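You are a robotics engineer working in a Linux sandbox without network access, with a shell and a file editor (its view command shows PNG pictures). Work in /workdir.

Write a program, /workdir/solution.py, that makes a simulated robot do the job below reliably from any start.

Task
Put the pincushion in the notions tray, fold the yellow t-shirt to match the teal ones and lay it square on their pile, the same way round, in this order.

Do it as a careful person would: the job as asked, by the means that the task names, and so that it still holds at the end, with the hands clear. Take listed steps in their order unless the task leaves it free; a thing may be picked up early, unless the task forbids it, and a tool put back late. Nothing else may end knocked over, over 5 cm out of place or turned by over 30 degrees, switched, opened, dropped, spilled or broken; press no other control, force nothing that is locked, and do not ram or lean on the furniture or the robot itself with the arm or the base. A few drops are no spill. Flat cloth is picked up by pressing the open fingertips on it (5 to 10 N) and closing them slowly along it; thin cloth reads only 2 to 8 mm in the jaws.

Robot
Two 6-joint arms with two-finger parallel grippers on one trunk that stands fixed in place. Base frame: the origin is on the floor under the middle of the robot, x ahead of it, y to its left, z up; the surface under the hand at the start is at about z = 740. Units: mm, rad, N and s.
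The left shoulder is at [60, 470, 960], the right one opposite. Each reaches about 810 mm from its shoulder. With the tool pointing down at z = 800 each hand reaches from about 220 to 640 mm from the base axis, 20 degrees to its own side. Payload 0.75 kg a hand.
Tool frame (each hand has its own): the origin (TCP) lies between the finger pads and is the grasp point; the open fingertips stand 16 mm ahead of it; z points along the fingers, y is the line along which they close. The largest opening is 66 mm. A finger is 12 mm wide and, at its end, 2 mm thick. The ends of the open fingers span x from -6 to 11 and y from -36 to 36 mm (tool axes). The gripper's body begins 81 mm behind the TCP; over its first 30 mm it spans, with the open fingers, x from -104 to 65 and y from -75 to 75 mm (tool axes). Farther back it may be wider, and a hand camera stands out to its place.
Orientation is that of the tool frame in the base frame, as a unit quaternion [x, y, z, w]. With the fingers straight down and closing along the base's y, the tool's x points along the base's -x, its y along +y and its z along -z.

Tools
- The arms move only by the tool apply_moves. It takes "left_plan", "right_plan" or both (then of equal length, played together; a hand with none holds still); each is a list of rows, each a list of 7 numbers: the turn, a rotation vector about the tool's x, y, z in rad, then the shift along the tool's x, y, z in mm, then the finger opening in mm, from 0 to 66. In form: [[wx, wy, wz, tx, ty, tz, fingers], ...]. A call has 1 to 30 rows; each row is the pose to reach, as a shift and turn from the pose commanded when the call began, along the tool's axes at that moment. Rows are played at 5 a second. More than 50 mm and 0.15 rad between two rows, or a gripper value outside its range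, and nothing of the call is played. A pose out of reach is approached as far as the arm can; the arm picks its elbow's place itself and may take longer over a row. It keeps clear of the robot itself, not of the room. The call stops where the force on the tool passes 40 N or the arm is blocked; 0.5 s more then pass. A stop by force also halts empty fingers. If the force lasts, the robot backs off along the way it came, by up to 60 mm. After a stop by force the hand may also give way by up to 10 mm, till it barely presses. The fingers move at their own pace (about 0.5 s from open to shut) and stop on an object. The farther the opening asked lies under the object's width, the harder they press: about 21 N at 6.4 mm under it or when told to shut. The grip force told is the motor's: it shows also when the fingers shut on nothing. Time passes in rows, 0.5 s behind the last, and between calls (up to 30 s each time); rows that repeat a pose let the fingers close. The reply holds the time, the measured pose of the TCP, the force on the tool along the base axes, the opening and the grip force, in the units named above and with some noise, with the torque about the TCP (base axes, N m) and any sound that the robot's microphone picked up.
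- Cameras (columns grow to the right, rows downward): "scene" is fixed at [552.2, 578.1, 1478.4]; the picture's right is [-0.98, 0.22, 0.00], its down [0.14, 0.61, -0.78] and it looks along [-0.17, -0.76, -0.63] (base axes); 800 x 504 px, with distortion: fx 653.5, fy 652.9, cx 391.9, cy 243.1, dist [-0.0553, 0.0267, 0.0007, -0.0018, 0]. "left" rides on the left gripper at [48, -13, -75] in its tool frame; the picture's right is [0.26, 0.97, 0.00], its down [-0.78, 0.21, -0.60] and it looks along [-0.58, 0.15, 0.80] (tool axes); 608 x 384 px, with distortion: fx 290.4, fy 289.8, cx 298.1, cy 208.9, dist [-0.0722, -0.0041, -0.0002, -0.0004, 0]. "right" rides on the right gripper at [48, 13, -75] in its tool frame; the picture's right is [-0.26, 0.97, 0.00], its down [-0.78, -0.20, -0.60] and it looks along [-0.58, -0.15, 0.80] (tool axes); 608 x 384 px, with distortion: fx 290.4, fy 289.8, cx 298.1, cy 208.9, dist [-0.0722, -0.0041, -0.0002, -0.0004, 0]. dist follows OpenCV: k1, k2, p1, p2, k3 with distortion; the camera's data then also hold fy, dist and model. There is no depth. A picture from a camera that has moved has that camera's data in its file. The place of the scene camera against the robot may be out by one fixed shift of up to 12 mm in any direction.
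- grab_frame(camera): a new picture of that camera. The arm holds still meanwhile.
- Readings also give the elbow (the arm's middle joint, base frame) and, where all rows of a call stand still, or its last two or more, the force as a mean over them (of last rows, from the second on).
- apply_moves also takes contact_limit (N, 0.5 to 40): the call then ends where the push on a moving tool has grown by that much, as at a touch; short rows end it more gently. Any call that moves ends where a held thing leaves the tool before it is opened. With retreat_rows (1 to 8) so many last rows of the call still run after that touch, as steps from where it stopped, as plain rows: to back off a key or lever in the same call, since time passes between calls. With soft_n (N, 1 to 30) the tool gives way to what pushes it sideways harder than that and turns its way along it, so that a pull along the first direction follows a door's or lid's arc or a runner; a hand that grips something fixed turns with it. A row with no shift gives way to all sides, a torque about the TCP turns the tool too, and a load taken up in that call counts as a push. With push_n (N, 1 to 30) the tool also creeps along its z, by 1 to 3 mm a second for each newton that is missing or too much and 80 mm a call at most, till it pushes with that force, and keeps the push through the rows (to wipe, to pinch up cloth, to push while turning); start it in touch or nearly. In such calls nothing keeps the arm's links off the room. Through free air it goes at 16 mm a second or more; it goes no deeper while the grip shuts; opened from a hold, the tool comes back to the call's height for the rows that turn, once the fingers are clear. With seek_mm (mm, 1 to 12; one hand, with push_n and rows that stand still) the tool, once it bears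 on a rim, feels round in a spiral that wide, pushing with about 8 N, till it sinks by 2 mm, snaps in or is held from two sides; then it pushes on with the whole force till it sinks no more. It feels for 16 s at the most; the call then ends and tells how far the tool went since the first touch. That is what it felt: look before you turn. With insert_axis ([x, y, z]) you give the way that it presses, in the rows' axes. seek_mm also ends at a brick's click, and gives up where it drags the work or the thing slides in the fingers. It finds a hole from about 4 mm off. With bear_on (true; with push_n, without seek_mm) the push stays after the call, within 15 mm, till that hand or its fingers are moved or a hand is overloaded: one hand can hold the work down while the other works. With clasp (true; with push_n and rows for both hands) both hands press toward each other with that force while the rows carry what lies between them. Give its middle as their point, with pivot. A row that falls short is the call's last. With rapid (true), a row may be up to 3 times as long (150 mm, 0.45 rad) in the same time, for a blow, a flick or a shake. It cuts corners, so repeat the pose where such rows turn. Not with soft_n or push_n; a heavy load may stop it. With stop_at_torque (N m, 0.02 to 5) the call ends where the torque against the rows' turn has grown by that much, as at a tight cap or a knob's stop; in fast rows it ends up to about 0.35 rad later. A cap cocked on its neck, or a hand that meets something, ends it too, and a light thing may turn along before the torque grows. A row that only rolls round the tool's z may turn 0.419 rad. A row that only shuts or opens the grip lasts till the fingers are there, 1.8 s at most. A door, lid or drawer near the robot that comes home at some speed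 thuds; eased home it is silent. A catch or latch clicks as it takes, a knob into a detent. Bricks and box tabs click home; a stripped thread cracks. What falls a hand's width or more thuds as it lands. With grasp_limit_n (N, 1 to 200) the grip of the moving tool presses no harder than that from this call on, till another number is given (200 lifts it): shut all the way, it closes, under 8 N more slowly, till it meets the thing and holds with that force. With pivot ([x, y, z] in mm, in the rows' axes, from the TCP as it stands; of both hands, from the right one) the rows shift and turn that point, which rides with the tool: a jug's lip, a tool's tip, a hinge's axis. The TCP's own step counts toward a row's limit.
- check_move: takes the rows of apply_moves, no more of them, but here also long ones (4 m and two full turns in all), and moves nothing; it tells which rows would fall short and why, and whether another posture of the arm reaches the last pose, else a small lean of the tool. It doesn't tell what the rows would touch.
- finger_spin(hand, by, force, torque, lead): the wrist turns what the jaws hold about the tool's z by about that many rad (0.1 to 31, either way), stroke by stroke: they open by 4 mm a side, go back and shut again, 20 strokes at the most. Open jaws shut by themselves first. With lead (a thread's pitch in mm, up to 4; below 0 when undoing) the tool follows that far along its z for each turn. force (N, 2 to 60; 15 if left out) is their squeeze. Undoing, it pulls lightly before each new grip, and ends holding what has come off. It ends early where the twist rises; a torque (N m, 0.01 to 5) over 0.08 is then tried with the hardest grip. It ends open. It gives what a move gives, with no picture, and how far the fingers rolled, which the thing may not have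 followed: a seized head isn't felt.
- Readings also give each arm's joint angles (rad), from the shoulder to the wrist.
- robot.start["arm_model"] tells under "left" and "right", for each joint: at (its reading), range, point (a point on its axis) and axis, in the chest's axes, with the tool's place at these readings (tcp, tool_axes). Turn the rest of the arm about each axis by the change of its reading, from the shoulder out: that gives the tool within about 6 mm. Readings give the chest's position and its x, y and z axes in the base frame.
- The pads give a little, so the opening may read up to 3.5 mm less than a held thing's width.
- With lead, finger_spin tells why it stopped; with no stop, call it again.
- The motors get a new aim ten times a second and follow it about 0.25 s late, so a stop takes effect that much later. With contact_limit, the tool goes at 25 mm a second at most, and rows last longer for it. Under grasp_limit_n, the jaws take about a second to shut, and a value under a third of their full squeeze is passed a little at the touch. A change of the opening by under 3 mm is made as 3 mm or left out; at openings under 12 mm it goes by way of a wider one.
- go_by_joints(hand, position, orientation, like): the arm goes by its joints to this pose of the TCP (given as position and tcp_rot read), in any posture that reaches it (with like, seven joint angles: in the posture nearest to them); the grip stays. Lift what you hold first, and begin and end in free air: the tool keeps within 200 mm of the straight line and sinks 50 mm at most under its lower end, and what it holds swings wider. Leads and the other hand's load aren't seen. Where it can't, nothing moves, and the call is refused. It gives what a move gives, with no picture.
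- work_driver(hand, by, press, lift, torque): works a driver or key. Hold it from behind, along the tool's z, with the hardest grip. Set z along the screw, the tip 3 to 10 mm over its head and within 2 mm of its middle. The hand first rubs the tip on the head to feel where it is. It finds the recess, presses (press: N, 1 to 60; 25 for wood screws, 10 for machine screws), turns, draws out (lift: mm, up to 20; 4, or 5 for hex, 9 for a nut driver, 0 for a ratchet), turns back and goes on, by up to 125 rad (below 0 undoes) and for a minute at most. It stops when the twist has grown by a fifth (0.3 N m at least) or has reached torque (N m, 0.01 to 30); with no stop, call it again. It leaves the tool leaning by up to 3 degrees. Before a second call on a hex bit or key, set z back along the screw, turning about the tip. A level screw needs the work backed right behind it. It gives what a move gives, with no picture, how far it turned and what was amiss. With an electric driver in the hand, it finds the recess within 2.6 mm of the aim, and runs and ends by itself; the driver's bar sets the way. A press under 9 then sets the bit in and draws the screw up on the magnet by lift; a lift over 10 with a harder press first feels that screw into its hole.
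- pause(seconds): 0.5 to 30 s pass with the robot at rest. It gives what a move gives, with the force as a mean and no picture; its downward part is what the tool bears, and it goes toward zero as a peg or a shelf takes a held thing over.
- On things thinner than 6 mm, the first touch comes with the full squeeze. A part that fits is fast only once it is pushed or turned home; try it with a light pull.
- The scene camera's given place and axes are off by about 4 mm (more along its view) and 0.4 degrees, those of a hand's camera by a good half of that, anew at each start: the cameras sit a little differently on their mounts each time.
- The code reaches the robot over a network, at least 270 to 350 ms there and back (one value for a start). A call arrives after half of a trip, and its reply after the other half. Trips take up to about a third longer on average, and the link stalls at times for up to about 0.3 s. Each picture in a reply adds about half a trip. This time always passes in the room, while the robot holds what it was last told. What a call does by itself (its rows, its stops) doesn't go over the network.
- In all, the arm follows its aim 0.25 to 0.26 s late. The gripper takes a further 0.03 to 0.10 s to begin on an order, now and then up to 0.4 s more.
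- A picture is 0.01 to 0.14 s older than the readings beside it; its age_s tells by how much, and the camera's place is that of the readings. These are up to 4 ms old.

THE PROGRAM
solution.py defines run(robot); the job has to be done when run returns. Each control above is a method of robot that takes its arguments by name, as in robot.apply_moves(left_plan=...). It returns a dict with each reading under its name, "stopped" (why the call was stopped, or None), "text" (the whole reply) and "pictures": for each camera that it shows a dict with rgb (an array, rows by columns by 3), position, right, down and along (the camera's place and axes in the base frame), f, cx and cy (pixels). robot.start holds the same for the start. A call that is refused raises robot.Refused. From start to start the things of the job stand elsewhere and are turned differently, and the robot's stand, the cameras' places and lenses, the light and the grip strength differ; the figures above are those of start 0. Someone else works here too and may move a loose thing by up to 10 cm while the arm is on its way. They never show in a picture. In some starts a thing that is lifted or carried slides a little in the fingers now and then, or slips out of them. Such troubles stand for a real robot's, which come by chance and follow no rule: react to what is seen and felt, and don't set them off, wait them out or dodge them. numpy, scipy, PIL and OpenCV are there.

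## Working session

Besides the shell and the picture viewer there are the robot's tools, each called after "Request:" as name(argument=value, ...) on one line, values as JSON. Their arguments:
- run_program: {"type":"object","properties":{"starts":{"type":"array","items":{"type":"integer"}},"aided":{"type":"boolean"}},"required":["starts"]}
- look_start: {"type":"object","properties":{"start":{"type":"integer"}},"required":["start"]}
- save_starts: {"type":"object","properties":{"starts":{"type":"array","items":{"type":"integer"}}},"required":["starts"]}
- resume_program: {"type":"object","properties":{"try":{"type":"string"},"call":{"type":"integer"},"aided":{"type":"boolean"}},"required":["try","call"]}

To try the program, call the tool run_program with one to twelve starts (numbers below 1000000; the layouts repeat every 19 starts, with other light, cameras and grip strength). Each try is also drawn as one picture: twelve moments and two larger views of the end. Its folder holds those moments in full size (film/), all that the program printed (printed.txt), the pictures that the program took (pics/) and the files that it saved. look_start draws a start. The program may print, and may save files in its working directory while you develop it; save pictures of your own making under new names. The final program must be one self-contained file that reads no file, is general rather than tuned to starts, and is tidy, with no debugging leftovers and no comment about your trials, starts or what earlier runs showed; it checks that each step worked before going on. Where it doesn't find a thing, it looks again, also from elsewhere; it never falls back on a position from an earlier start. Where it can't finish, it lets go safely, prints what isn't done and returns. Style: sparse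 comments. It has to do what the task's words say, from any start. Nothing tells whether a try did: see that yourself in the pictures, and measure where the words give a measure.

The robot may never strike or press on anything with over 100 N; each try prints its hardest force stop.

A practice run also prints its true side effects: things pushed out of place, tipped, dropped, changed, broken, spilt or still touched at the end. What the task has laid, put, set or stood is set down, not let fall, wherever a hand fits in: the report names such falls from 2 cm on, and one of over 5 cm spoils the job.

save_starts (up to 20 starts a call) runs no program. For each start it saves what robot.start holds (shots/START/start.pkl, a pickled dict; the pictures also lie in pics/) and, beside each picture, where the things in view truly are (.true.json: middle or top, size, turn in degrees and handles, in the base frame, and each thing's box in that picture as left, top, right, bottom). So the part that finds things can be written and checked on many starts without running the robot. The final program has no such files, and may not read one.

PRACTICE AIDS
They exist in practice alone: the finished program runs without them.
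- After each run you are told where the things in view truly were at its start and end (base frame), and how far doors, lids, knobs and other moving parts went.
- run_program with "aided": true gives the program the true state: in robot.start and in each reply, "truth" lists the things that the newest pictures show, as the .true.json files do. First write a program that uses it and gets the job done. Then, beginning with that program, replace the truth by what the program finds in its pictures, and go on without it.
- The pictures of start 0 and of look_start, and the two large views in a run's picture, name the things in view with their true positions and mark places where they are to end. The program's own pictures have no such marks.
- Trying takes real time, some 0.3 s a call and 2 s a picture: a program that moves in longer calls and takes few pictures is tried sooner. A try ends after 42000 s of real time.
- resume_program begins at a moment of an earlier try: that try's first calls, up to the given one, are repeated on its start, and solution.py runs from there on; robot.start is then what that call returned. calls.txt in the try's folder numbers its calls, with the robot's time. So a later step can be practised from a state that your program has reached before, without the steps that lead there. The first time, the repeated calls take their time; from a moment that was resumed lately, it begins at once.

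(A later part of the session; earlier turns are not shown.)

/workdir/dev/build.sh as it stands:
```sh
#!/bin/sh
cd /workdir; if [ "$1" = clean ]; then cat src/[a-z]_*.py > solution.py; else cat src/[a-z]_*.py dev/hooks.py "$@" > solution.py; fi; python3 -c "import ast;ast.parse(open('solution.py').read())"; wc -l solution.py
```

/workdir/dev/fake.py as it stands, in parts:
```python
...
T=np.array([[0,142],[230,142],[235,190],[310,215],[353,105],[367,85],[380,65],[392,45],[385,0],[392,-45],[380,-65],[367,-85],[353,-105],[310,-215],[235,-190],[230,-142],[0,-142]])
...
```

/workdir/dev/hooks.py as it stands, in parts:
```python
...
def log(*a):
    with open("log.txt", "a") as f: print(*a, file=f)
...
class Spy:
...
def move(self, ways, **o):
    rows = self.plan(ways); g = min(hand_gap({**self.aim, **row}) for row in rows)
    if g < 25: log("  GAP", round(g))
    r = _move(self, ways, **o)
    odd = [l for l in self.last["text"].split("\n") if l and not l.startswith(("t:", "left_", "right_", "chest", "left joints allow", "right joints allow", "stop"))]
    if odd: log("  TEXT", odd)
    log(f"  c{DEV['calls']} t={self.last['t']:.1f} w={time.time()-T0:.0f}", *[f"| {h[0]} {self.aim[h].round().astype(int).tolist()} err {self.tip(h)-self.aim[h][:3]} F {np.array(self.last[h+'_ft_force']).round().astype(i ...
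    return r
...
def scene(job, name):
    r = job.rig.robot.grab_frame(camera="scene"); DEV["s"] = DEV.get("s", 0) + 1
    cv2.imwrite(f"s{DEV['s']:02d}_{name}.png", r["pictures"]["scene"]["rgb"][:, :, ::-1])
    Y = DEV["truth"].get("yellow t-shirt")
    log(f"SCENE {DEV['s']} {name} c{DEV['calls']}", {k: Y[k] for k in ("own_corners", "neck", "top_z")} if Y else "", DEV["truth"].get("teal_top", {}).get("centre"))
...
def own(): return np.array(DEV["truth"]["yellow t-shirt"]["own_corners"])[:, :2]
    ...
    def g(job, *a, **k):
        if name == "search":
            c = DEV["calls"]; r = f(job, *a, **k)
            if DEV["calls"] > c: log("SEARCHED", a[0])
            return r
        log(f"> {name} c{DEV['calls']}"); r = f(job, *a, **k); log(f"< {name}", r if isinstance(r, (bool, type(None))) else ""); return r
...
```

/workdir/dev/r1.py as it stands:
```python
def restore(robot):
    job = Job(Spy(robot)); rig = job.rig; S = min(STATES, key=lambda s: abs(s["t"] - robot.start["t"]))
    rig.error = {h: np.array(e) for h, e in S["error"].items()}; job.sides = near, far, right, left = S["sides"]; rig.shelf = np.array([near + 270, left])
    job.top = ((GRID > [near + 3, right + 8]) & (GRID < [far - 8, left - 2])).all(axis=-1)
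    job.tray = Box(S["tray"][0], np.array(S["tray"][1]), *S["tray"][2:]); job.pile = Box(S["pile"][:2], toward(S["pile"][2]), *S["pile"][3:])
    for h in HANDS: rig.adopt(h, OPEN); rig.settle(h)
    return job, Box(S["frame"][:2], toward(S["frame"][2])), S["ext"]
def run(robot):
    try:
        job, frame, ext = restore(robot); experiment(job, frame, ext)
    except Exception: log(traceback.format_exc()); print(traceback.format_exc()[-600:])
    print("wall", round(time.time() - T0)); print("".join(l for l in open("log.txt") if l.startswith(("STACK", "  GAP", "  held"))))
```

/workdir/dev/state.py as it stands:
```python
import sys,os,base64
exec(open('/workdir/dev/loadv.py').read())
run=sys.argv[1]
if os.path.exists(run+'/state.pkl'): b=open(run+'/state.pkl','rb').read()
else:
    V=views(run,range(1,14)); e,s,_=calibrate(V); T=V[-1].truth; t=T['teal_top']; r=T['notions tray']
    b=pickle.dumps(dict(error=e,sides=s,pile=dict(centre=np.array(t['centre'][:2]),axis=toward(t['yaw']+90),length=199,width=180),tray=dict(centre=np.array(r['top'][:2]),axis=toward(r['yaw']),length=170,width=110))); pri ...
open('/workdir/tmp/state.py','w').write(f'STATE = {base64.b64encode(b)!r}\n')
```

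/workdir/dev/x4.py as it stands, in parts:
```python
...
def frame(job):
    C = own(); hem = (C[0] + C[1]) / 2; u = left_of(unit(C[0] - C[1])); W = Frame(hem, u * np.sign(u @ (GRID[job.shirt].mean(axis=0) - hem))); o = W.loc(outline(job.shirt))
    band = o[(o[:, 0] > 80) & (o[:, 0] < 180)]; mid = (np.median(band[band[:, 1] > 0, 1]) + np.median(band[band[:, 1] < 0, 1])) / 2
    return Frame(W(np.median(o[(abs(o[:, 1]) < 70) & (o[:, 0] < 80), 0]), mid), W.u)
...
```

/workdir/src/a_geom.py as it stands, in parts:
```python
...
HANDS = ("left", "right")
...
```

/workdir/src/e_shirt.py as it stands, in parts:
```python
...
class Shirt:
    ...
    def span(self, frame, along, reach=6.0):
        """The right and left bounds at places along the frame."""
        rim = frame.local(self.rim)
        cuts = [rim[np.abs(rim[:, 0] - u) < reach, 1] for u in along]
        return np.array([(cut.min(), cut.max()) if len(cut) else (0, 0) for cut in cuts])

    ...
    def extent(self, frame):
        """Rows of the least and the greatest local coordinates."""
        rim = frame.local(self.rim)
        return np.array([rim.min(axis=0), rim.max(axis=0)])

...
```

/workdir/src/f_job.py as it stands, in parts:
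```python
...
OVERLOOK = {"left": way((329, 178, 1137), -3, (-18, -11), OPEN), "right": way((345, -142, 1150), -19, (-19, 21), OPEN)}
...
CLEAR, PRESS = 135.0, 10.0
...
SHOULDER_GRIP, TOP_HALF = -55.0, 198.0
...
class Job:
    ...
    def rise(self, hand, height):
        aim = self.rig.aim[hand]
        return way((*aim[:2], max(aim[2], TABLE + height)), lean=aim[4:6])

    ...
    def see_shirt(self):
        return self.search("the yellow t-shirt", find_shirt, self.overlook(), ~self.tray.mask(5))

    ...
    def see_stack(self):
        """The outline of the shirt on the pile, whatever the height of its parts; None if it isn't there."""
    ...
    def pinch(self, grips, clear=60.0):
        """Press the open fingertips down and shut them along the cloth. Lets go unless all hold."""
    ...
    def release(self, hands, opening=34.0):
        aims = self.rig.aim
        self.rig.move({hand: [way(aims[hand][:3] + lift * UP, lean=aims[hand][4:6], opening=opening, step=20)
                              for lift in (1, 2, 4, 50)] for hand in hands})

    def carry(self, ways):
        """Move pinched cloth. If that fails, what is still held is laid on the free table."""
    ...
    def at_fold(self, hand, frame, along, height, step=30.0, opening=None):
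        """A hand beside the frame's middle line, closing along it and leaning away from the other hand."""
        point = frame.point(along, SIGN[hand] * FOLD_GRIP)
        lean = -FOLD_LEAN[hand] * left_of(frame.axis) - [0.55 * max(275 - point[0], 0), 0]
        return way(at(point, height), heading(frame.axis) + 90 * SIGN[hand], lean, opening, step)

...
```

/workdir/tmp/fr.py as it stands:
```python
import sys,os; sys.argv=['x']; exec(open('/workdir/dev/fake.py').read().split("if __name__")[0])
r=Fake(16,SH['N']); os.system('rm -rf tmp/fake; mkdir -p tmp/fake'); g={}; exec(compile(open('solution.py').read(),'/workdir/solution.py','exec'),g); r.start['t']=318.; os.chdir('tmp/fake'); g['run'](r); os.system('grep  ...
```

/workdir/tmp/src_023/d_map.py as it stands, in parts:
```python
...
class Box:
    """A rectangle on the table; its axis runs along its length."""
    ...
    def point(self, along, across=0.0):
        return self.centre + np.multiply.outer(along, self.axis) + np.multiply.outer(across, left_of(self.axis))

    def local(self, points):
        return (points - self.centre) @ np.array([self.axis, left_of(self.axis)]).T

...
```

```bash
cd /workdir; grep -E "^  c" runs/024_start111/log.txt | cut -c1-200 | head -12; cat > dev/hang.py <<'E'
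import sys,glob,cv2,numpy as np
rows=[]
for d in sys.argv[1:]:
    ims=[]
    for f in sorted(glob.glob(f'runs/{d}/s[0-9]*.png')):
        im=cv2.imread(f); g=im.astype(int); m=((g[...,0]<0.6*g[...,1])&(g[...,1]>0.6*g[...,2])&(g[...,2]>90)&(g[...,1]<g[...,2])).astype(np.uint8)
        n,l,st,c=cv2.connectedComponentsWithStats(cv2.morphologyEx(m,cv2.MORPH_OPEN,np.ones((9,9)))); k=1+np.argmax(st[1:,4]*(np.hypot(c[1:,0]-450,c[1:,1]-250)<230)); x,y=c[k].astype(int); r=95
        ims.append(cv2.resize(cv2.getRectSubPix(im,(2*r,2*r),(int(x),int(y))),(380,380),interpolation=cv2.INTER_CUBIC))
    ims+=[cv2.resize(cv2.imread(f),(380,380)) for f in sorted(glob.glob(f'runs/{d}/k[0-9]*.png'))]
    while len(ims)%4: ims.append(0*ims[0])
    rows+=[np.hstack(ims[i:i+4]) for i in range(0,len(ims),4)]
cv2.imwrite('tmp/a.png',np.vstack(rows))
E
python3 dev/hang.py 024_start111
```

```text
  c3 t=324.2 w=949 | r [345, -142, 1150, -19, -19, 21, 66] err [-0.9 -0.9 -0.6] F [-7 -5 -6] op 65.9 
  c5 t=333.0 w=956 | l [448, 70, 762, 90, 0, -30, 40] err [ 0.1 -0.7 -0.3] F [-7  4  2] op 41.1 | r [448, -38, 762, -90, 0, 18, 40] err [ 0.9  0.1 -1.6] F [ 1 -1  3] op 40.0 
  c6 t=336.7 w=989 | l [445, 72, 732, 90, 0, -30, 0] err [ 5.9 -6.  13.7] F [-4  2  7] op 6.3 | r [445, -41, 732, -90, 0, 18, 0] err [ 3.8  5.8 12.3] F [-6 -6  9] op 6.3 
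  c7 t=338.8 w=1011 | l [478, 70, 870, 90, 0, -30, 0] err [ 1.5  1.2 -0.1] F [ 2 -1 -4] op 4.8 | r [478, -38, 870, -90, 0, 18, 0] err [ 1.1 -0.9 -2.6] F [-8 -6 -1] op 4.8 
  c9 t=340.7 w=1027 | l [493, 70, 930, 90, 0, -30, 0] err [-2.6  0.7 -3.7] F [-2  0 -4] op 4.8 | r [493, -38, 930, -90, 1, 19, 0] err [1.2 1.  0.8] F [-10  -9  -3] op 4.8 
  c11 t=342.6 w=1046 | l [508, 70, 995, 90, 0, -30, 0] err [-3.9 -1.8 -1.6] F [-11   6  -3] op 4.8 | r [508, -38, 995, -90, 7, 25, 0] err [2.8 2.1 3. ] F [6 6 0] op 4.8 
  c13 t=346.0 w=1080 | l [463, -141, 995, 90, 15, -53, 0] err [-0.2  1.  -1.3] F [-10  12  -2] op 4.4 | r [463, -249, 995, -90, 0, 18, 0] err [-1.1  2.  -1.3] F [6 5 0] op 4.8 
  c15 t=347.7 w=1096 | l [448, -141, 962, 90, 12, -49, 0] err [-2.  -0.2 -2.9] F [-1  2  0] op 4.8 | r [448, -249, 962, -90, 0, 18, 0] err [-1.  -0.7  0.2] F [8 3 0] op 4.8 
  c17 t=350.1 w=1116 | l [358, -141, 890, 90, 1, -32, 0] err [-2.7 -2.9  2. ] F [-8 14 -1] op 4.4 | r [358, -249, 890, -90, 0, 18, 0] err [ 1.1 -2.   1.5] F [ 6  2 -1] op 4.8 
  c19 t=353.3 w=1157 | l [258, -141, 798, 90, -9, -30, 0] err [0.8 1.6 0.7] F [-2  6  3] op 4.4 | r [258, -249, 798, -90, -9, 18, 0] err [0.  0.1 0.2] F [1 0 2] op 4.8 
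  c21 t=355.8 w=1188 | l [258, -141, 848, 90, -9, -30, 40] err [-0.1  1.   0.4] F [ 0  0 -4] op 39.6 | r [258, -249, 848, -90, -9, 18, 40] err [0.1 0.5 1.2] F [ 0 -1 -4] op 39.6 
  c22 t=361.8 w=1193 | l [260, 260, 1100, -30, 0, 0, 66] err [-0.2 -1.7  0.9] F [-1 -1 -3] op 64.4 
```

View /workdir/tmp/a.png

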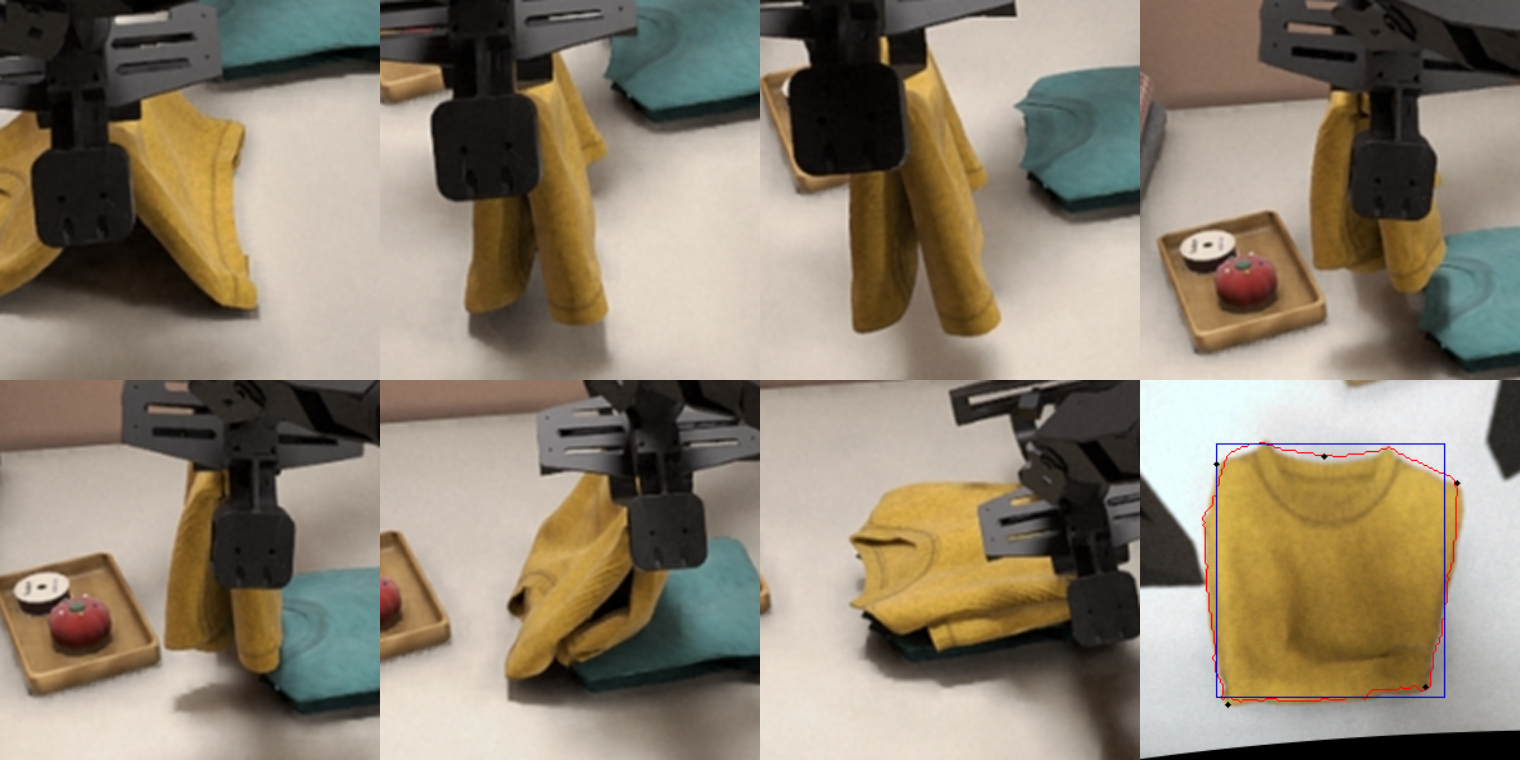

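```bash
cd /workdir; cat > tmp/x.py <<'E'
HEM_PATH = [(50, 80), (140, 125), (20, 122), (-70, 50), (-110, 20)]
def experiment(job, frame, ext):
    along, pile = ext[1] - TOP_HALF, Box(job.pile.point(2, 3), job.pile.axis)
    job.rig.move({"right": [job.rise("right", CLEAR), OVERLOOK["right"]]})
    job.pinch({hand: job.at_fold(hand, frame, along, 0, 45, 40) for hand in HANDS})
    job.carry({h: [job.rise(h, 12)] + [job.at_fold(h, frame, along + a, z) for a, z in HEM_PATH] for h in HANDS}); job.release(HANDS, 40)
    shirt = job.see_shirt(); scene(job, "packet"); e = shirt.extent(frame); log("STACK packet", e.ravel(), shirt.span(frame, e[1, 0] - np.arange(30, 190, 25)).T.round(), frame.local(own()).round().tolist())
    top = e[1, 0]
    job.pinch({hand: job.at_fold(hand, frame, top - 50, 0, 45, 62) for hand in HANDS})
    for k, steps in enumerate([[(frame, top - 80, 100)], [(frame, top - 150, 215)], [(pile, -100, 215)], [(pile, -88, 183, 20), (pile, -10, 125, 20)], [(pile, 30, 85, 20), (pile, 54, 62, 12)]]):
        job.carry({hand: [job.rise(hand, 12)] * (k == 0) + [job.at_fold(hand, *step) for step in steps] for hand in HANDS}); scene(job, f"st{k}")
    job.release(HANDS, 50); scene(job, "done"); job.see_stack()
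E
dev/build.sh tmp/state.py dev/r1.py tmp/x.py; python3 tmp/fr.py | head -20 | cut -c1-150
```

```text
1525 solution.py
  c3 t=8.1 w=0 | r [345, -142, 1150, -19, -19, 21, 66] err [ 0.1 -0.8  8.3] F [0 0 0] op 66.0 
  c4 t=12.3 w=0 | l [448, 70, 762, 90, 0, -30, 40] err [ 9.2 -4.2 10.6] F [0 0 0] op 40.0 | r [448, -38, 762, -90, 0, 18, 40] err [-0.5  3.8  5.2] F [
  c5 t=16.0 w=0 | l [445, 72, 732, 90, 0, -30, 0] err [ 8.5 -4.  13.8] F [0 0 0] op 3 | r [445, -41, 732, -90, 0, 18, 0] err [ 4.8  8.2 13.4] F [0 0 0
  c6 t=20.4 w=0 | l [338, 70, 760, 90, 0, -30, 0] err [-0.8 -1.9  2.5] F [0 0 0] op 3 | r [338, -38, 760, -90, 0, 18, 0] err [ 1.1  5.7 13.1] F [0 0 0
  c7 t=22.5 w=0 | l [338, 70, 810, 90, 0, -30, 40] err [ 5.3 -9.3 19.7] F [0 0 0] op 40.0 | r [338, -38, 810, -90, 0, 18, 40] err [ 4.8  9.9 22.8] F [
  c8 t=26.3 w=0 | l [329, 178, 1137, -3, -18, -11, 66] err [0.5 0.5 7.5] F [0 0 0] op 66.0 | r [345, -142, 1150, -19, -19, 21, 66] err [ 0.1 -0.8  8.3
  c12 t=31.8 w=1 | l [598, 69, 762, 90, 6, -34, 62] err [ 8.5 -2.2 15.2] F [0 0 0] op 62.0 | r [598, -39, 762, -90, 14, 29, 62] err [ 8.5  2.7 15.9] F
  c13 t=35.4 w=1 | l [595, 72, 732, 90, 6, -34, 0] err [12.  -4.1 31.5] F [0 0 0] op 3 | r [595, -41, 732, -90, 13, 29, 0] err [ 7.8  2.2 14.9] F [0 0
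  c14 t=37.2 w=1 | l [568, 70, 840, 90, 1, -31, 0] err [ 5.1 -6.7 34.7] F [0 0 0] op 3 | r [568, -38, 840, -90, 9, 26, 0] err [ 5.   7.1 36.4] F [0 0 
  c16 t=39.5 w=1 | l [498, 70, 955, 90, 0, -30, 0] err [-2.6 -1.8 22.4] F [0 0 0] op 3 | r [498, -38, 955, -90, 3, 21, 0] err [-0.   3.3 32. ] F [0 0 
  c18 t=42.9 w=1 | l [243, -141, 955, 90, -18, -30, 0] err [-2.9 -3.8 14.2] F [0 0 0] op 3 | r [243, -249, 955, -90, -18, 18, 0] err [-0.6 -0.1  5.4] 
  c20 t=45.6 w=1 | l [333, -141, 865, 90, 0, -30, 0] err [ 6.  -4.3 15.2] F [0 0 0] op 3 | r [333, -249, 865, -90, 0, 18, 0] err [8.4 2.7 6.4] F [0 0 
  c22 t=48.0 w=2 | l [397, -141, 802, 90, 2, -34, 0] err [ 6.3 -5.  16.4] F [0 0 0] op 3 | r [397, -249, 802, -90, 0, 18, 0] err [9.3 2.7 6.6] F [0 0 
  c24 t=50.5 w=2 | l [397, -141, 852, 90, 3, -35, 50] err [ 6.9 -4.9 38.9] F [0 0 0] op 50.0 | r [397, -249, 852, -90, 0, 18, 50] err [ 9.1  2.3 15.3]
  c27 t=60.0 w=2 | l [260, 260, 1100, -30, 0, 0, 66] err [-1.1  3.8  5.1] F [0 0 0] op 66.0 
  c28 t=63.2 w=2 | r [268, -54, 1070, -20, -11, 4, 66] err [-2.1  2.2  9. ] F [0 0 0] op 66.0 
  c30 t=65.9 w=2 | r [318, -192, 1070, 20, -11, -4, 66] err [-1.5 -4.5 10.5] F [0 0 0] op 66.0 
  c32 t=68.5 w=2 | r [292, -304, 1070, 60, -6, -10, 66] err [-0.3 -2.9  5.6] F [0 0 0] op 66.0 
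wall 3
  held True
```

Request:
resume_program(try="023_start111", call=148, aided=true)

```text
start 111: the program ran to its end; ended at 391 s after 34 calls; force stops 0; side effects: tee pile was pushed out of place; picture: runs/025_start111/film.png
truly, at the start (base frame, mm): pincushion middle [369.0, 205.0, 756.0], turned 86.0 degrees; notions tray top [587.0, -269.0, 745.0], turned -72.0 degrees; yellow t-shirt middle [373.0, 45.0, 770.0], its own corners (two of the hem, then the upper outer ends) [[315.0, 43.0, 741.0], [343.0, 101.0, 741.0], [379.0, 142.0, 741.0], [411.0, 17.0, 741.0]], the middle of its top edge [374.0, 98.0, 772.0], 21% lying open; folded teal t-shirt middle [338.0, -443.0, 770.0], turned -76.0 degrees
truly, at the end (base frame, mm): pincushion middle [579.0, -250.0, 761.0], turned 11.0 degrees; notions tray top [588.0, -271.0, 745.0], turned -73.0 degrees; yellow t-shirt middle [316.0, -167.0, 789.0], its own corners (two of the hem, then the upper outer ends) [[240.0, -86.0, 741.0], [349.0, -86.0, 770.0], [330.0, -167.0, 793.0], [353.0, -222.0, 786.0]], the middle of its top edge [410.0, -197.0, 782.0], 30% lying open; folded teal t-shirt middle [342.0, -195.0, 770.0], turned -89.0 degrees; folded teal t-shirt middle [338.0, -205.0, 750.0], turned -91.0 degrees; notions tray middle [588.0, -271.0, 751.0], turned -73.0 degrees
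wall 378
  held True
STACK packet [-325.7  -89.8 -121.8  100.2] [[-70. -70. -86. -90. -78. -78. -78.]
  held True
STACK stack v5 c34 untidy inf ext [-143.  -76.   97.  136.] gaps 0.37 est [-1. -3.] -1 corners [[94, 72], [-134, 149], [-142, 79], [70, -72]] neck [68. -3.] top 824.0 own [[-100, 111], [9, 109], [-12, 28], [11, -27]] [([342.0, -195.0], 1.0), ([338.0, -205.0], -1.0)]
```

```bash
cd /workdir; grep -E "^  c" runs/025_start111/log.txt | cut -c1-200 | sed -n 3,17p; python3 dev/hang.py 025_start111
```

```text
  c6 t=336.6 w=41 | l [445, 72, 732, 90, 0, -30, 0] err [ 5.8 -4.9 13.7] F [-5  4  8] op 6.7 | r [445, -41, 732, -90, 0, 18, 0] err [ 3.5  5.8 12.4] F [-6 -6  9] op 5.9 
  c7 t=341.1 w=85 | l [338, 70, 760, 90, 0, -30, 0] err [ 0.9  1.3 -0.6] F [ 2 -1  3] op 4.8 | r [338, -38, 760, -90, 0, 18, 0] err [-0.2  0.8 -0.3] F [ 4  5 -2] op 4.4 
  c8 t=343.1 w=101 | l [338, 70, 810, 90, 0, -30, 40] err [-1.6  0.4  0.2] F [ 0 -1 -5] op 39.6 | r [338, -38, 810, -90, 0, 18, 40] err [0.9 2.1 0.1] F [ 2  1 -4] op 39.6 
  c9 t=347.0 w=104 | l [329, 178, 1137, -3, -18, -11, 66] err [ 1.  -0.2  0. ] F [-7  4 -5] op 63.6 | r [345, -142, 1150, -19, -19, 21, 66] err [-0.1  1.6  0.8] F [-7 -4 -5] op 64.8 
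  c13 t=352.9 w=113 | l [476, 70, 762, 90, 0, -30, 62] err [ 0.4 -1.6  0.3] F [-7  4  2] op 63.6 | r [476, -38, 762, -90, 0, 18, 62] err [-2.7 -1.1 -2.6] F [-3 -2  2] op 61.4 
  c14 t=356.6 w=162 | l [473, 72, 732, 90, 0, -30, 0] err [ 3.8 -6.4 13.7] F [-6  4  8] op 6.7 | r [473, -41, 732, -90, 0, 18, 0] err [ 2.2  8.6 12.4] F [-5 -5  8] op 6.3 
  c15 t=358.5 w=188 | l [446, 70, 840, 90, 0, -30, 0] err [-0.7 -0.7 -0.9] F [ 8 -6 -3] op 6.3 | r [446, -38, 840, -90, 0, 18, 0] err [-4.1  1.4 -1.4] F [ 8  8 -2] op 5.5 
  c17 t=360.8 w=218 | l [376, 70, 955, 90, 0, -30, 0] err [-0.1 -0.3  0.7] F [ 6 -6  0] op 6.3 | r [376, -38, 955, -90, 0, 18, 0] err [-0.9  2.8  0.8] F [ 6  8 -1] op 5.5 
  c19 t=364.0 w=259 | l [243, -141, 955, 90, -18, -30, 0] err [-4.  -0.9  0.4] F [-6 13 -3] op 5.9 | r [243, -249, 955, -90, -18, 18, 0] err [-2.4  2.8 -1.4] F [5 4 0] op 5.5 
  c21 t=366.7 w=293 | l [333, -141, 865, 90, 0, -30, 0] err [-2.1 -0.7  1.1] F [-8 10  0] op 5.9 | r [333, -249, 865, -90, 0, 18, 0] err [-0.1  1.4  2. ] F [-4 -1  1] op 5.5 
  c23 t=369.5 w=330 | l [397, -141, 802, 90, 2, -34, 0] err [-1.4 -4.4  0.6] F [ 2 -3  1] op 5.9 | r [397, -249, 802, -90, 0, 18, 0] err [0.9 2.9 2.3] F [-5 -1  2] op 5.5 
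  c25 t=372.0 w=362 | l [397, -141, 852, 90, 3, -35, 50] err [ 0.8 -1.6  3. ] F [ 0  0 -4] op 50.0 | r [397, -249, 852, -90, 0, 18, 50] err [ 0.2  0.9 -0.4] F [ 0  1 -4] op 50.3 
  c28 t=381.6 w=370 | l [260, 260, 1100, -30, 0, 0, 66] err [-1.2  2.3 -0.5] F [ 3 -5  3] op 65.1 
  c29 t=384.8 w=372 | r [268, -54, 1070, -20, -11, 4, 66] err [-0.9  2.4 -0.7] F [-5 -9 -4] op 64.4 
  c31 t=387.5 w=374 | r [318, -192, 1070, 20, -11, -4, 66] err [-1.2 -3.5 -0.2] F [5 6 3] op 64.4 
```

View /workdir/tmp/a.png

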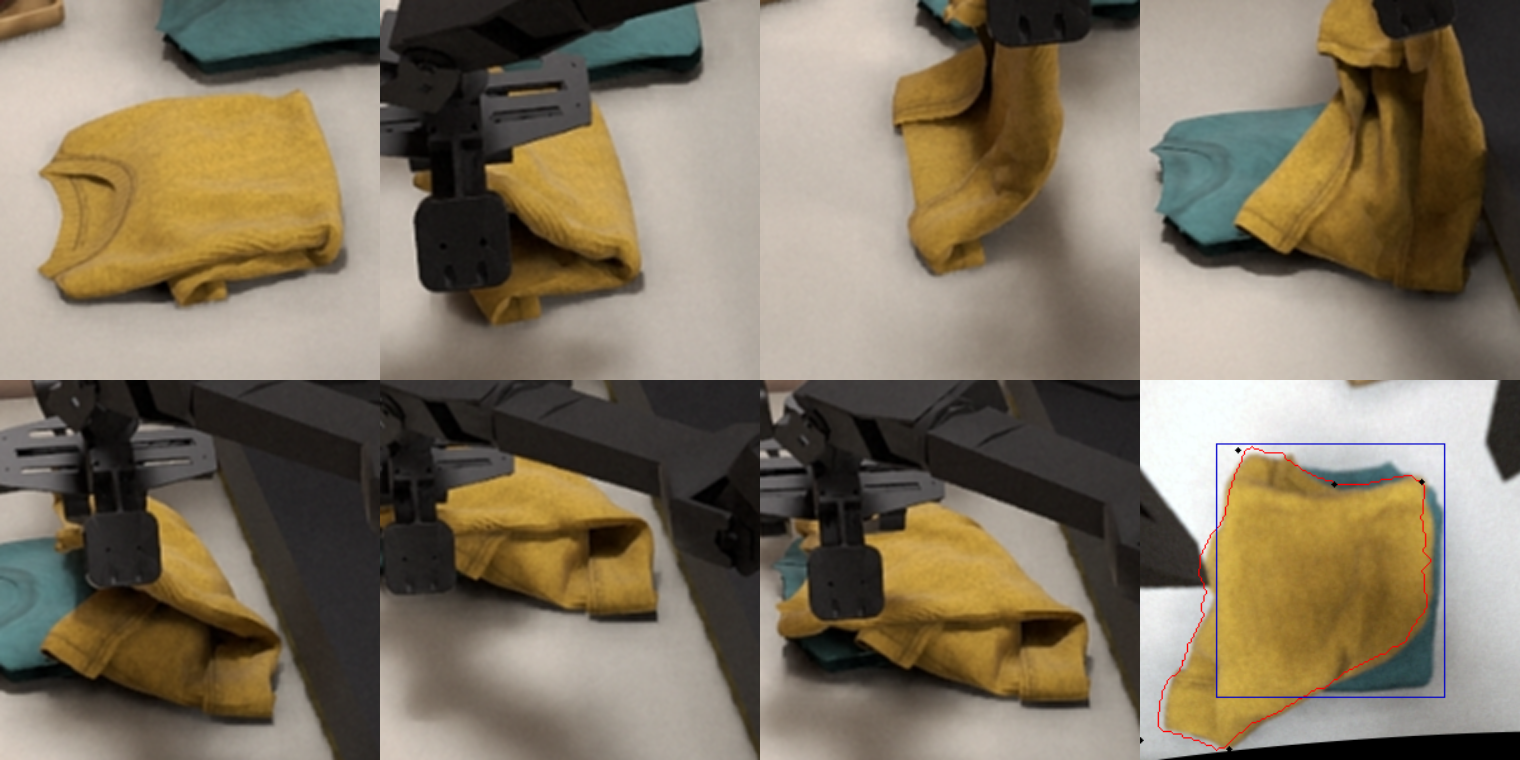

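```bash
cd /workdir; cat > tmp/x.py <<'E'
def experiment(job, frame, ext):
    global FOLD_GRIP
    along, pile = ext[1] - TOP_HALF, Box(job.pile.point(2, 3), job.pile.axis)
    job.rig.move({"right": [job.rise("right", CLEAR), OVERLOOK["right"]]})
    FOLD_GRIP = GRIP0
    job.pinch({hand: job.at_fold(hand, frame, along, 0, 45, BITE) for hand in HANDS})
    def ways(steps):
        global FOLD_GRIP
        out = {h: [] for h in HANDS}
        for f, u, z, step, g in steps:
            FOLD_GRIP = g
            for h in HANDS: out[h].append(job.at_fold(h, f, u, z, step))
        return out
    w = ways([(frame, along + 30, 130, 30, GRIP1), (frame, along + 60, 255, 30, GRIP1), (pile, 120, 255, 25, GRIP1)])
    job.carry({h: [job.rise(h, 12)] + w[h] for h in HANDS}); scene(job, "hang")
    job.carry(ways([(pile, 105, 222, 15, GRIP1), (pile, 15, 150, 15, GRIP1)])); scene(job, "half")
    job.carry(ways([(pile, -55, 85, 15, (GRIP0 + GRIP1) / 2), (pile, -85, 58, 12, GRIP0)]))
    job.release(HANDS, 40); scene(job, "done"); job.see_stack()
E
echo "GRIP0, GRIP1, BITE = 54, 54, 40" > tmp/v.py; dev/build.sh tmp/state.py dev/r1.py tmp/x.py tmp/v.py
```

```text
1532 solution.py
```

Request:
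resume_program(try="023_start111", call=148, aided=true)

```text
start 111: the program ran to its end; ended at 367 s after 20 calls; force stops 0; side effects: tee pile was pushed out of place; picture: runs/026_start111/film.png
truly, at the start (base frame, mm): pincushion middle [369.0, 205.0, 756.0], turned 86.0 degrees; notions tray top [587.0, -269.0, 745.0], turned -72.0 degrees; yellow t-shirt middle [373.0, 45.0, 770.0], its own corners (two of the hem, then the upper outer ends) [[315.0, 43.0, 741.0], [343.0, 101.0, 741.0], [379.0, 142.0, 741.0], [411.0, 17.0, 741.0]], the middle of its top edge [374.0, 98.0, 772.0], 21% lying open; folded teal t-shirt middle [338.0, -443.0, 770.0], turned -76.0 degrees
truly, at the end (base frame, mm): pincushion middle [579.0, -250.0, 761.0], turned 11.0 degrees; notions tray top [588.0, -271.0, 745.0], turned -73.0 degrees; yellow t-shirt middle [327.0, -197.0, 796.0], its own corners (two of the hem, then the upper outer ends) [[384.0, -165.0, 789.0], [385.0, -294.0, 784.0], [373.0, -204.0, 785.0], [367.0, -225.0, 794.0]], the middle of its top edge [429.0, -187.0, 782.0], 30% lying open; folded teal t-shirt middle [342.0, -195.0, 770.0], turned -89.0 degrees; folded teal t-shirt middle [338.0, -205.0, 750.0], turned -91.0 degrees; notions tray middle [588.0, -271.0, 751.0], turned -73.0 degrees
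wall 199
  held True
STACK stack v3 c20 untidy 1.0 ext [ -99. -106.   99.   94.] gaps 0.14 est [-1. -3.] -1 corners [[68, -98], [86, 92], [-90, 84], [-96, -78]] neck [87.  6.] top 821.0 own [[43, 29], [41, -100], [31, -10], [24, -30]] [([342.0, -195.0], 1.0), ([338.0, -205.0], -1.0)]
```

```bash
cd /workdir; echo "GRIP0, GRIP1, BITE = 56, 38, 40" > tmp/v.py; dev/build.sh tmp/state.py dev/r1.py tmp/x.py tmp/v.py
```

```text
1532 solution.py
```

Request:
resume_program(try="023_start111", call=148, aided=true)

```text
start 111: the program ran to its end; ended at 367 s after 20 calls; force stops 0; side effects: tee pile was pushed out of place; picture: runs/027_start111/film.png
truly, at the start (base frame, mm): pincushion middle [369.0, 205.0, 756.0], turned 86.0 degrees; notions tray top [587.0, -269.0, 745.0], turned -72.0 degrees; yellow t-shirt middle [373.0, 45.0, 770.0], its own corners (two of the hem, then the upper outer ends) [[315.0, 43.0, 741.0], [343.0, 101.0, 741.0], [379.0, 142.0, 741.0], [411.0, 17.0, 741.0]], the middle of its top edge [374.0, 98.0, 772.0], 21% lying open; folded teal t-shirt middle [338.0, -443.0, 770.0], turned -76.0 degrees
truly, at the end (base frame, mm): pincushion middle [579.0, -250.0, 761.0], turned 11.0 degrees; notions tray top [588.0, -271.0, 745.0], turned -73.0 degrees; yellow t-shirt middle [332.0, -198.0, 796.0], its own corners (two of the hem, then the upper outer ends) [[400.0, -174.0, 787.0], [367.0, -299.0, 759.0], [397.0, -218.0, 785.0], [372.0, -225.0, 798.0]], the middle of its top edge [432.0, -192.0, 782.0], 30% lying open; folded teal t-shirt middle [342.0, -195.0, 770.0], turned -89.0 degrees; folded teal t-shirt middle [338.0, -205.0, 750.0], turned -91.0 degrees; notions tray middle [588.0, -271.0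, 751.0], turned -73.0 degrees
wall 224
  held True
  GAP 14
  GAP 24
STACK stack v3 c20 untidy 0.94 ext [ -99. -106.  105.   90.] gaps 0.15 est [-1. -3.] -1 corners [[91, 86], [-90, 83], [-89, -71], [77, -91]] neck [90.  1.] top 824.0 own [[58, 20], [23, -104], [55, -24], [29, -31]] [([342.0, -195.0], 1.0), ([338.0, -205.0], -1.0)]
```

```bash
cd /workdir; echo "GRIP0, GRIP1, BITE = 42, 42, 60" > tmp/v.py; dev/build.sh tmp/state.py dev/r1.py tmp/x.py tmp/v.py
```

```text
1532 solution.py
```

Request:
resume_program(try="023_start111", call=148, aided=true)

```text
start 111: the program ran to its end; ended at 366 s after 20 calls; force stops 0; side effects: tee pile was pushed out of place; picture: runs/028_start111/film.png
truly, at the start (base frame, mm): pincushion middle [369.0, 205.0, 756.0], turned 86.0 degrees; notions tray top [587.0, -269.0, 745.0], turned -72.0 degrees; yellow t-shirt middle [373.0, 45.0, 770.0], its own corners (two of the hem, then the upper outer ends) [[315.0, 43.0, 741.0], [343.0, 101.0, 741.0], [379.0, 142.0, 741.0], [411.0, 17.0, 741.0]], the middle of its top edge [374.0, 98.0, 772.0], 21% lying open; folded teal t-shirt middle [338.0, -443.0, 770.0], turned -76.0 degrees
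truly, at the end (base frame, mm): pincushion middle [579.0, -250.0, 761.0], turned 11.0 degrees; notions tray top [588.0, -271.0, 745.0], turned -73.0 degrees; yellow t-shirt middle [318.0, -192.0, 794.0], its own corners (two of the hem, then the upper outer ends) [[392.0, -144.0, 799.0], [393.0, -263.0, 785.0], [362.0, -188.0, 784.0], [370.0, -213.0, 798.0]], the middle of its top edge [419.0, -186.0, 782.0], 30% lying open; folded teal t-shirt middle [342.0, -195.0, 770.0], turned -89.0 degrees; folded teal t-shirt middle [338.0, -205.0, 750.0], turned -91.0 degrees; notions tray middle [588.0, -271.0, 751.0], turned -73.0 degrees
wall 206
  GAP 22
  GAP 23
  held True
  GAP 22
  GAP 22
  GAP 22
STACK stack v3 c20 untidy 0.77 ext [-111.  -94.   91.   98.] gaps 0.13 est [-1. -3.] -1 corners [[60, -97], [78, 84], [-104, 80], [-95, -79]] neck [77.  8.] top 822.0 own [[51, 50], [50, -69], [20, 7], [28, -18]] [([342.0, -195.0], 1.0), ([338.0, -205.0], -1.0)]
```

```bash
cd /workdir; python3 dev/hang.py 026_start111 027_start111 028_start111; for r in 026 027 028; do grep -E "^  c" runs/${r}_start111/log.txt | sed -n 3,6p | grep -oE "op [0-9.]+" | tr '\n' ' '; echo; done
```

```text
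op 5.9 op 4.8 op 3.7 op 4.8 op 3.7 op 4.8 op 3.7 op 4.4 
op 6.7 op 5.2 op 4.8 op 4.4 op 4.8 op 4.4 op 4.8 op 4.4 
op 7.4 op 7.4 op 7.0 op 7.0 op 7.0 op 7.0 op 7.0 op 7.0 
```

View /workdir/tmp/a.png

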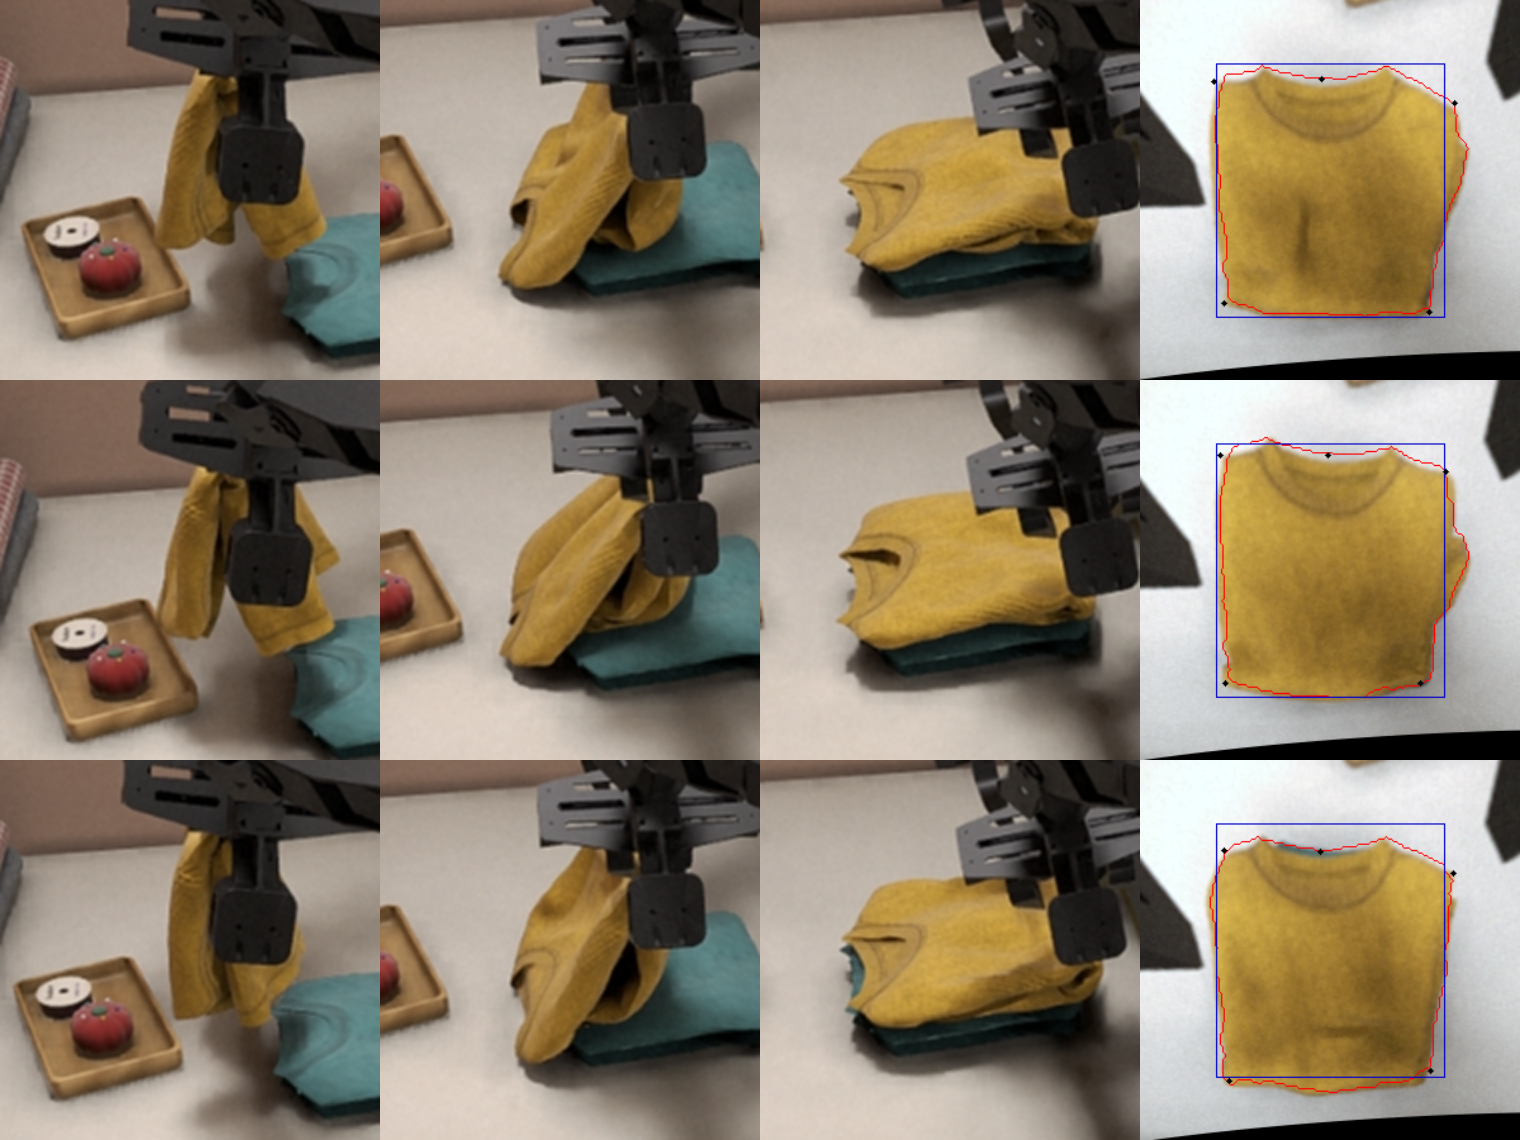

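```bash
cd /workdir; sed -i 's/(pile, -55, 85, 15/(pile, -48, 88, 15/; s/(pile, -85, 58, 12/(pile, -75, 60, 12/' tmp/x.py; echo "GRIP0, GRIP1, BITE = 42, 42, 62" > tmp/v.py; dev/build.sh tmp/state.py dev/r1.py tmp/x.py tmp/v.py
```

```text
1532 solution.py
```

Request:
resume_program(try="023_start105", call=130, aided=true)

```text
start 105: the program ran to its end; ended at 338 s after 20 calls; force stops 0; side effects: tee pile was pushed out of place; picture: runs/029_start105/film.png
truly, at the start (base frame, mm): pincushion middle [362.0, 216.0, 756.0], turned -34.0 degrees; notions tray top [574.0, -351.0, 745.0], turned -75.0 degrees; yellow t-shirt middle [442.0, -6.0, 770.0], its own corners (two of the hem, then the upper outer ends) [[385.0, -7.0, 741.0], [414.0, 50.0, 741.0], [451.0, 91.0, 741.0], [480.0, -35.0, 741.0]], the middle of its top edge [445.0, 47.0, 772.0], 21% lying open; folded teal t-shirt middle [354.0, -443.0, 770.0], turned -100.0 degrees; folded teal t-shirt middle [346.0, -450.0, 750.0], turned -102.0 degrees; notions tray middle [574.0, -351.0, 751.0], turned -75.0 degrees; binding reel middle [602.0, -395.0, 753.0], turned -90.0 degrees
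truly, at the end (base frame, mm): pincushion middle [565.0, -325.0, 761.0], turned -107.0 degrees; notions tray top [574.0, -350.0, 745.0], turned -75.0 degrees; yellow t-shirt middle [347.0, -174.0, 798.0], its own corners (two of the hem, then the upper outer ends) [[415.0, -104.0, 798.0], [419.0, -195.0, 786.0], [380.0, -153.0, 792.0], [409.0, -170.0, 796.0]], the middle of its top edge [452.0, -169.0, 782.0], 28% lying open; folded teal t-shirt middle [360.0, -174.0, 770.0], turned -80.0 degrees; folded teal t-shirt middle [356.0, -180.0, 750.0], turned -82.0 degrees; notions tray middle [574.0, -350.0, 751.0], turned -75.0 degrees
wall 1110
  GAP 22
  GAP 23
  held True
  GAP 22
  GAP 22
  GAP 22
  GAP 22
STACK stack v3 c20 untidy 0.76 ext [-100.  -92.  104.   91.] gaps 0.13 est [ 2. -3.] 0 corners [[76, -96], [85, 73], [-88, 76], [-97, -79]] neck [ 91. -11.] top 823.0 own [[66, 59], [54, -31], [23, 17], [49, -5]] [([360.0, -174.0], 10.0), ([356.0, -180.0], 8.0)]
```

```bash
cd /workdir; echo "GRIP0, GRIP1, BITE = 52, 46, 64" > tmp/v.py; dev/build.sh tmp/state.py dev/r1.py tmp/x.py tmp/v.py
```

```text
1532 solution.py
```

Request:
resume_program(try="023_start105", call=130, aided=true)

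```text
start 105: the program ran to its end; ended at 337 s after 20 calls; force stops 0; side effects: tee pile was pushed out of place; picture: runs/030_start105/film.png
truly, at the start (base frame, mm): pincushion middle [362.0, 216.0, 756.0], turned -34.0 degrees; notions tray top [574.0, -351.0, 745.0], turned -75.0 degrees; yellow t-shirt middle [442.0, -6.0, 770.0], its own corners (two of the hem, then the upper outer ends) [[385.0, -7.0, 741.0], [414.0, 50.0, 741.0], [451.0, 91.0, 741.0], [480.0, -35.0, 741.0]], the middle of its top edge [445.0, 47.0, 772.0], 21% lying open; folded teal t-shirt middle [354.0, -443.0, 770.0], turned -100.0 degrees; folded teal t-shirt middle [346.0, -450.0, 750.0], turned -102.0 degrees; notions tray middle [574.0, -351.0, 751.0], turned -75.0 degrees; binding reel middle [602.0, -395.0, 753.0], turned -90.0 degrees
truly, at the end (base frame, mm): pincushion middle [565.0, -325.0, 761.0], turned -107.0 degrees; notions tray top [574.0, -350.0, 745.0], turned -75.0 degrees; yellow t-shirt middle [347.0, -172.0, 797.0], its own corners (two of the hem, then the upper outer ends) [[420.0, -89.0, 796.0], [426.0, -195.0, 782.0], [387.0, -141.0, 790.0], [408.0, -181.0, 803.0]], the middle of its top edge [449.0, -166.0, 782.0], 28% lying open; folded teal t-shirt middle [360.0, -174.0, 770.0], turned -80.0 degrees; folded teal t-shirt middle [356.0, -180.0, 750.0], turned -82.0 degrees; notions tray middle [574.0, -350.0, 751.0], turned -75.0 degrees
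wall 250
  held True
STACK stack v3 c20 untidy 0.79 ext [-103.  -93.  102.   93.] gaps 0.12 est [ 2. -3.] 0 corners [[72, -93], [83, 73], [-89, 80], [-96, -78]] neck [89. -8.] top 820.0 own [[74, 73], [61, -32], [32, 28], [46, -15]] [([360.0, -174.0], 10.0), ([356.0, -180.0], 8.0)]
```

```bash
cd /workdir; python3 dev/hang.py 029_start105 030_start105; for r in 029 030; do grep -E "^  c" runs/${r}_start105/log.txt | sed -n 3,6p | grep -oE "op [0-9.]+" | tr '\n' ' '; echo; done
```

```text
op 7.5 op 6.4 op 6.6 op 5.1 op 6.6 op 5.1 op 6.6 op 5.1 
op 6.7 op 6.5 op 6.4 op 6.0 op 6.4 op 6.0 op 6.4 op 6.0 
```

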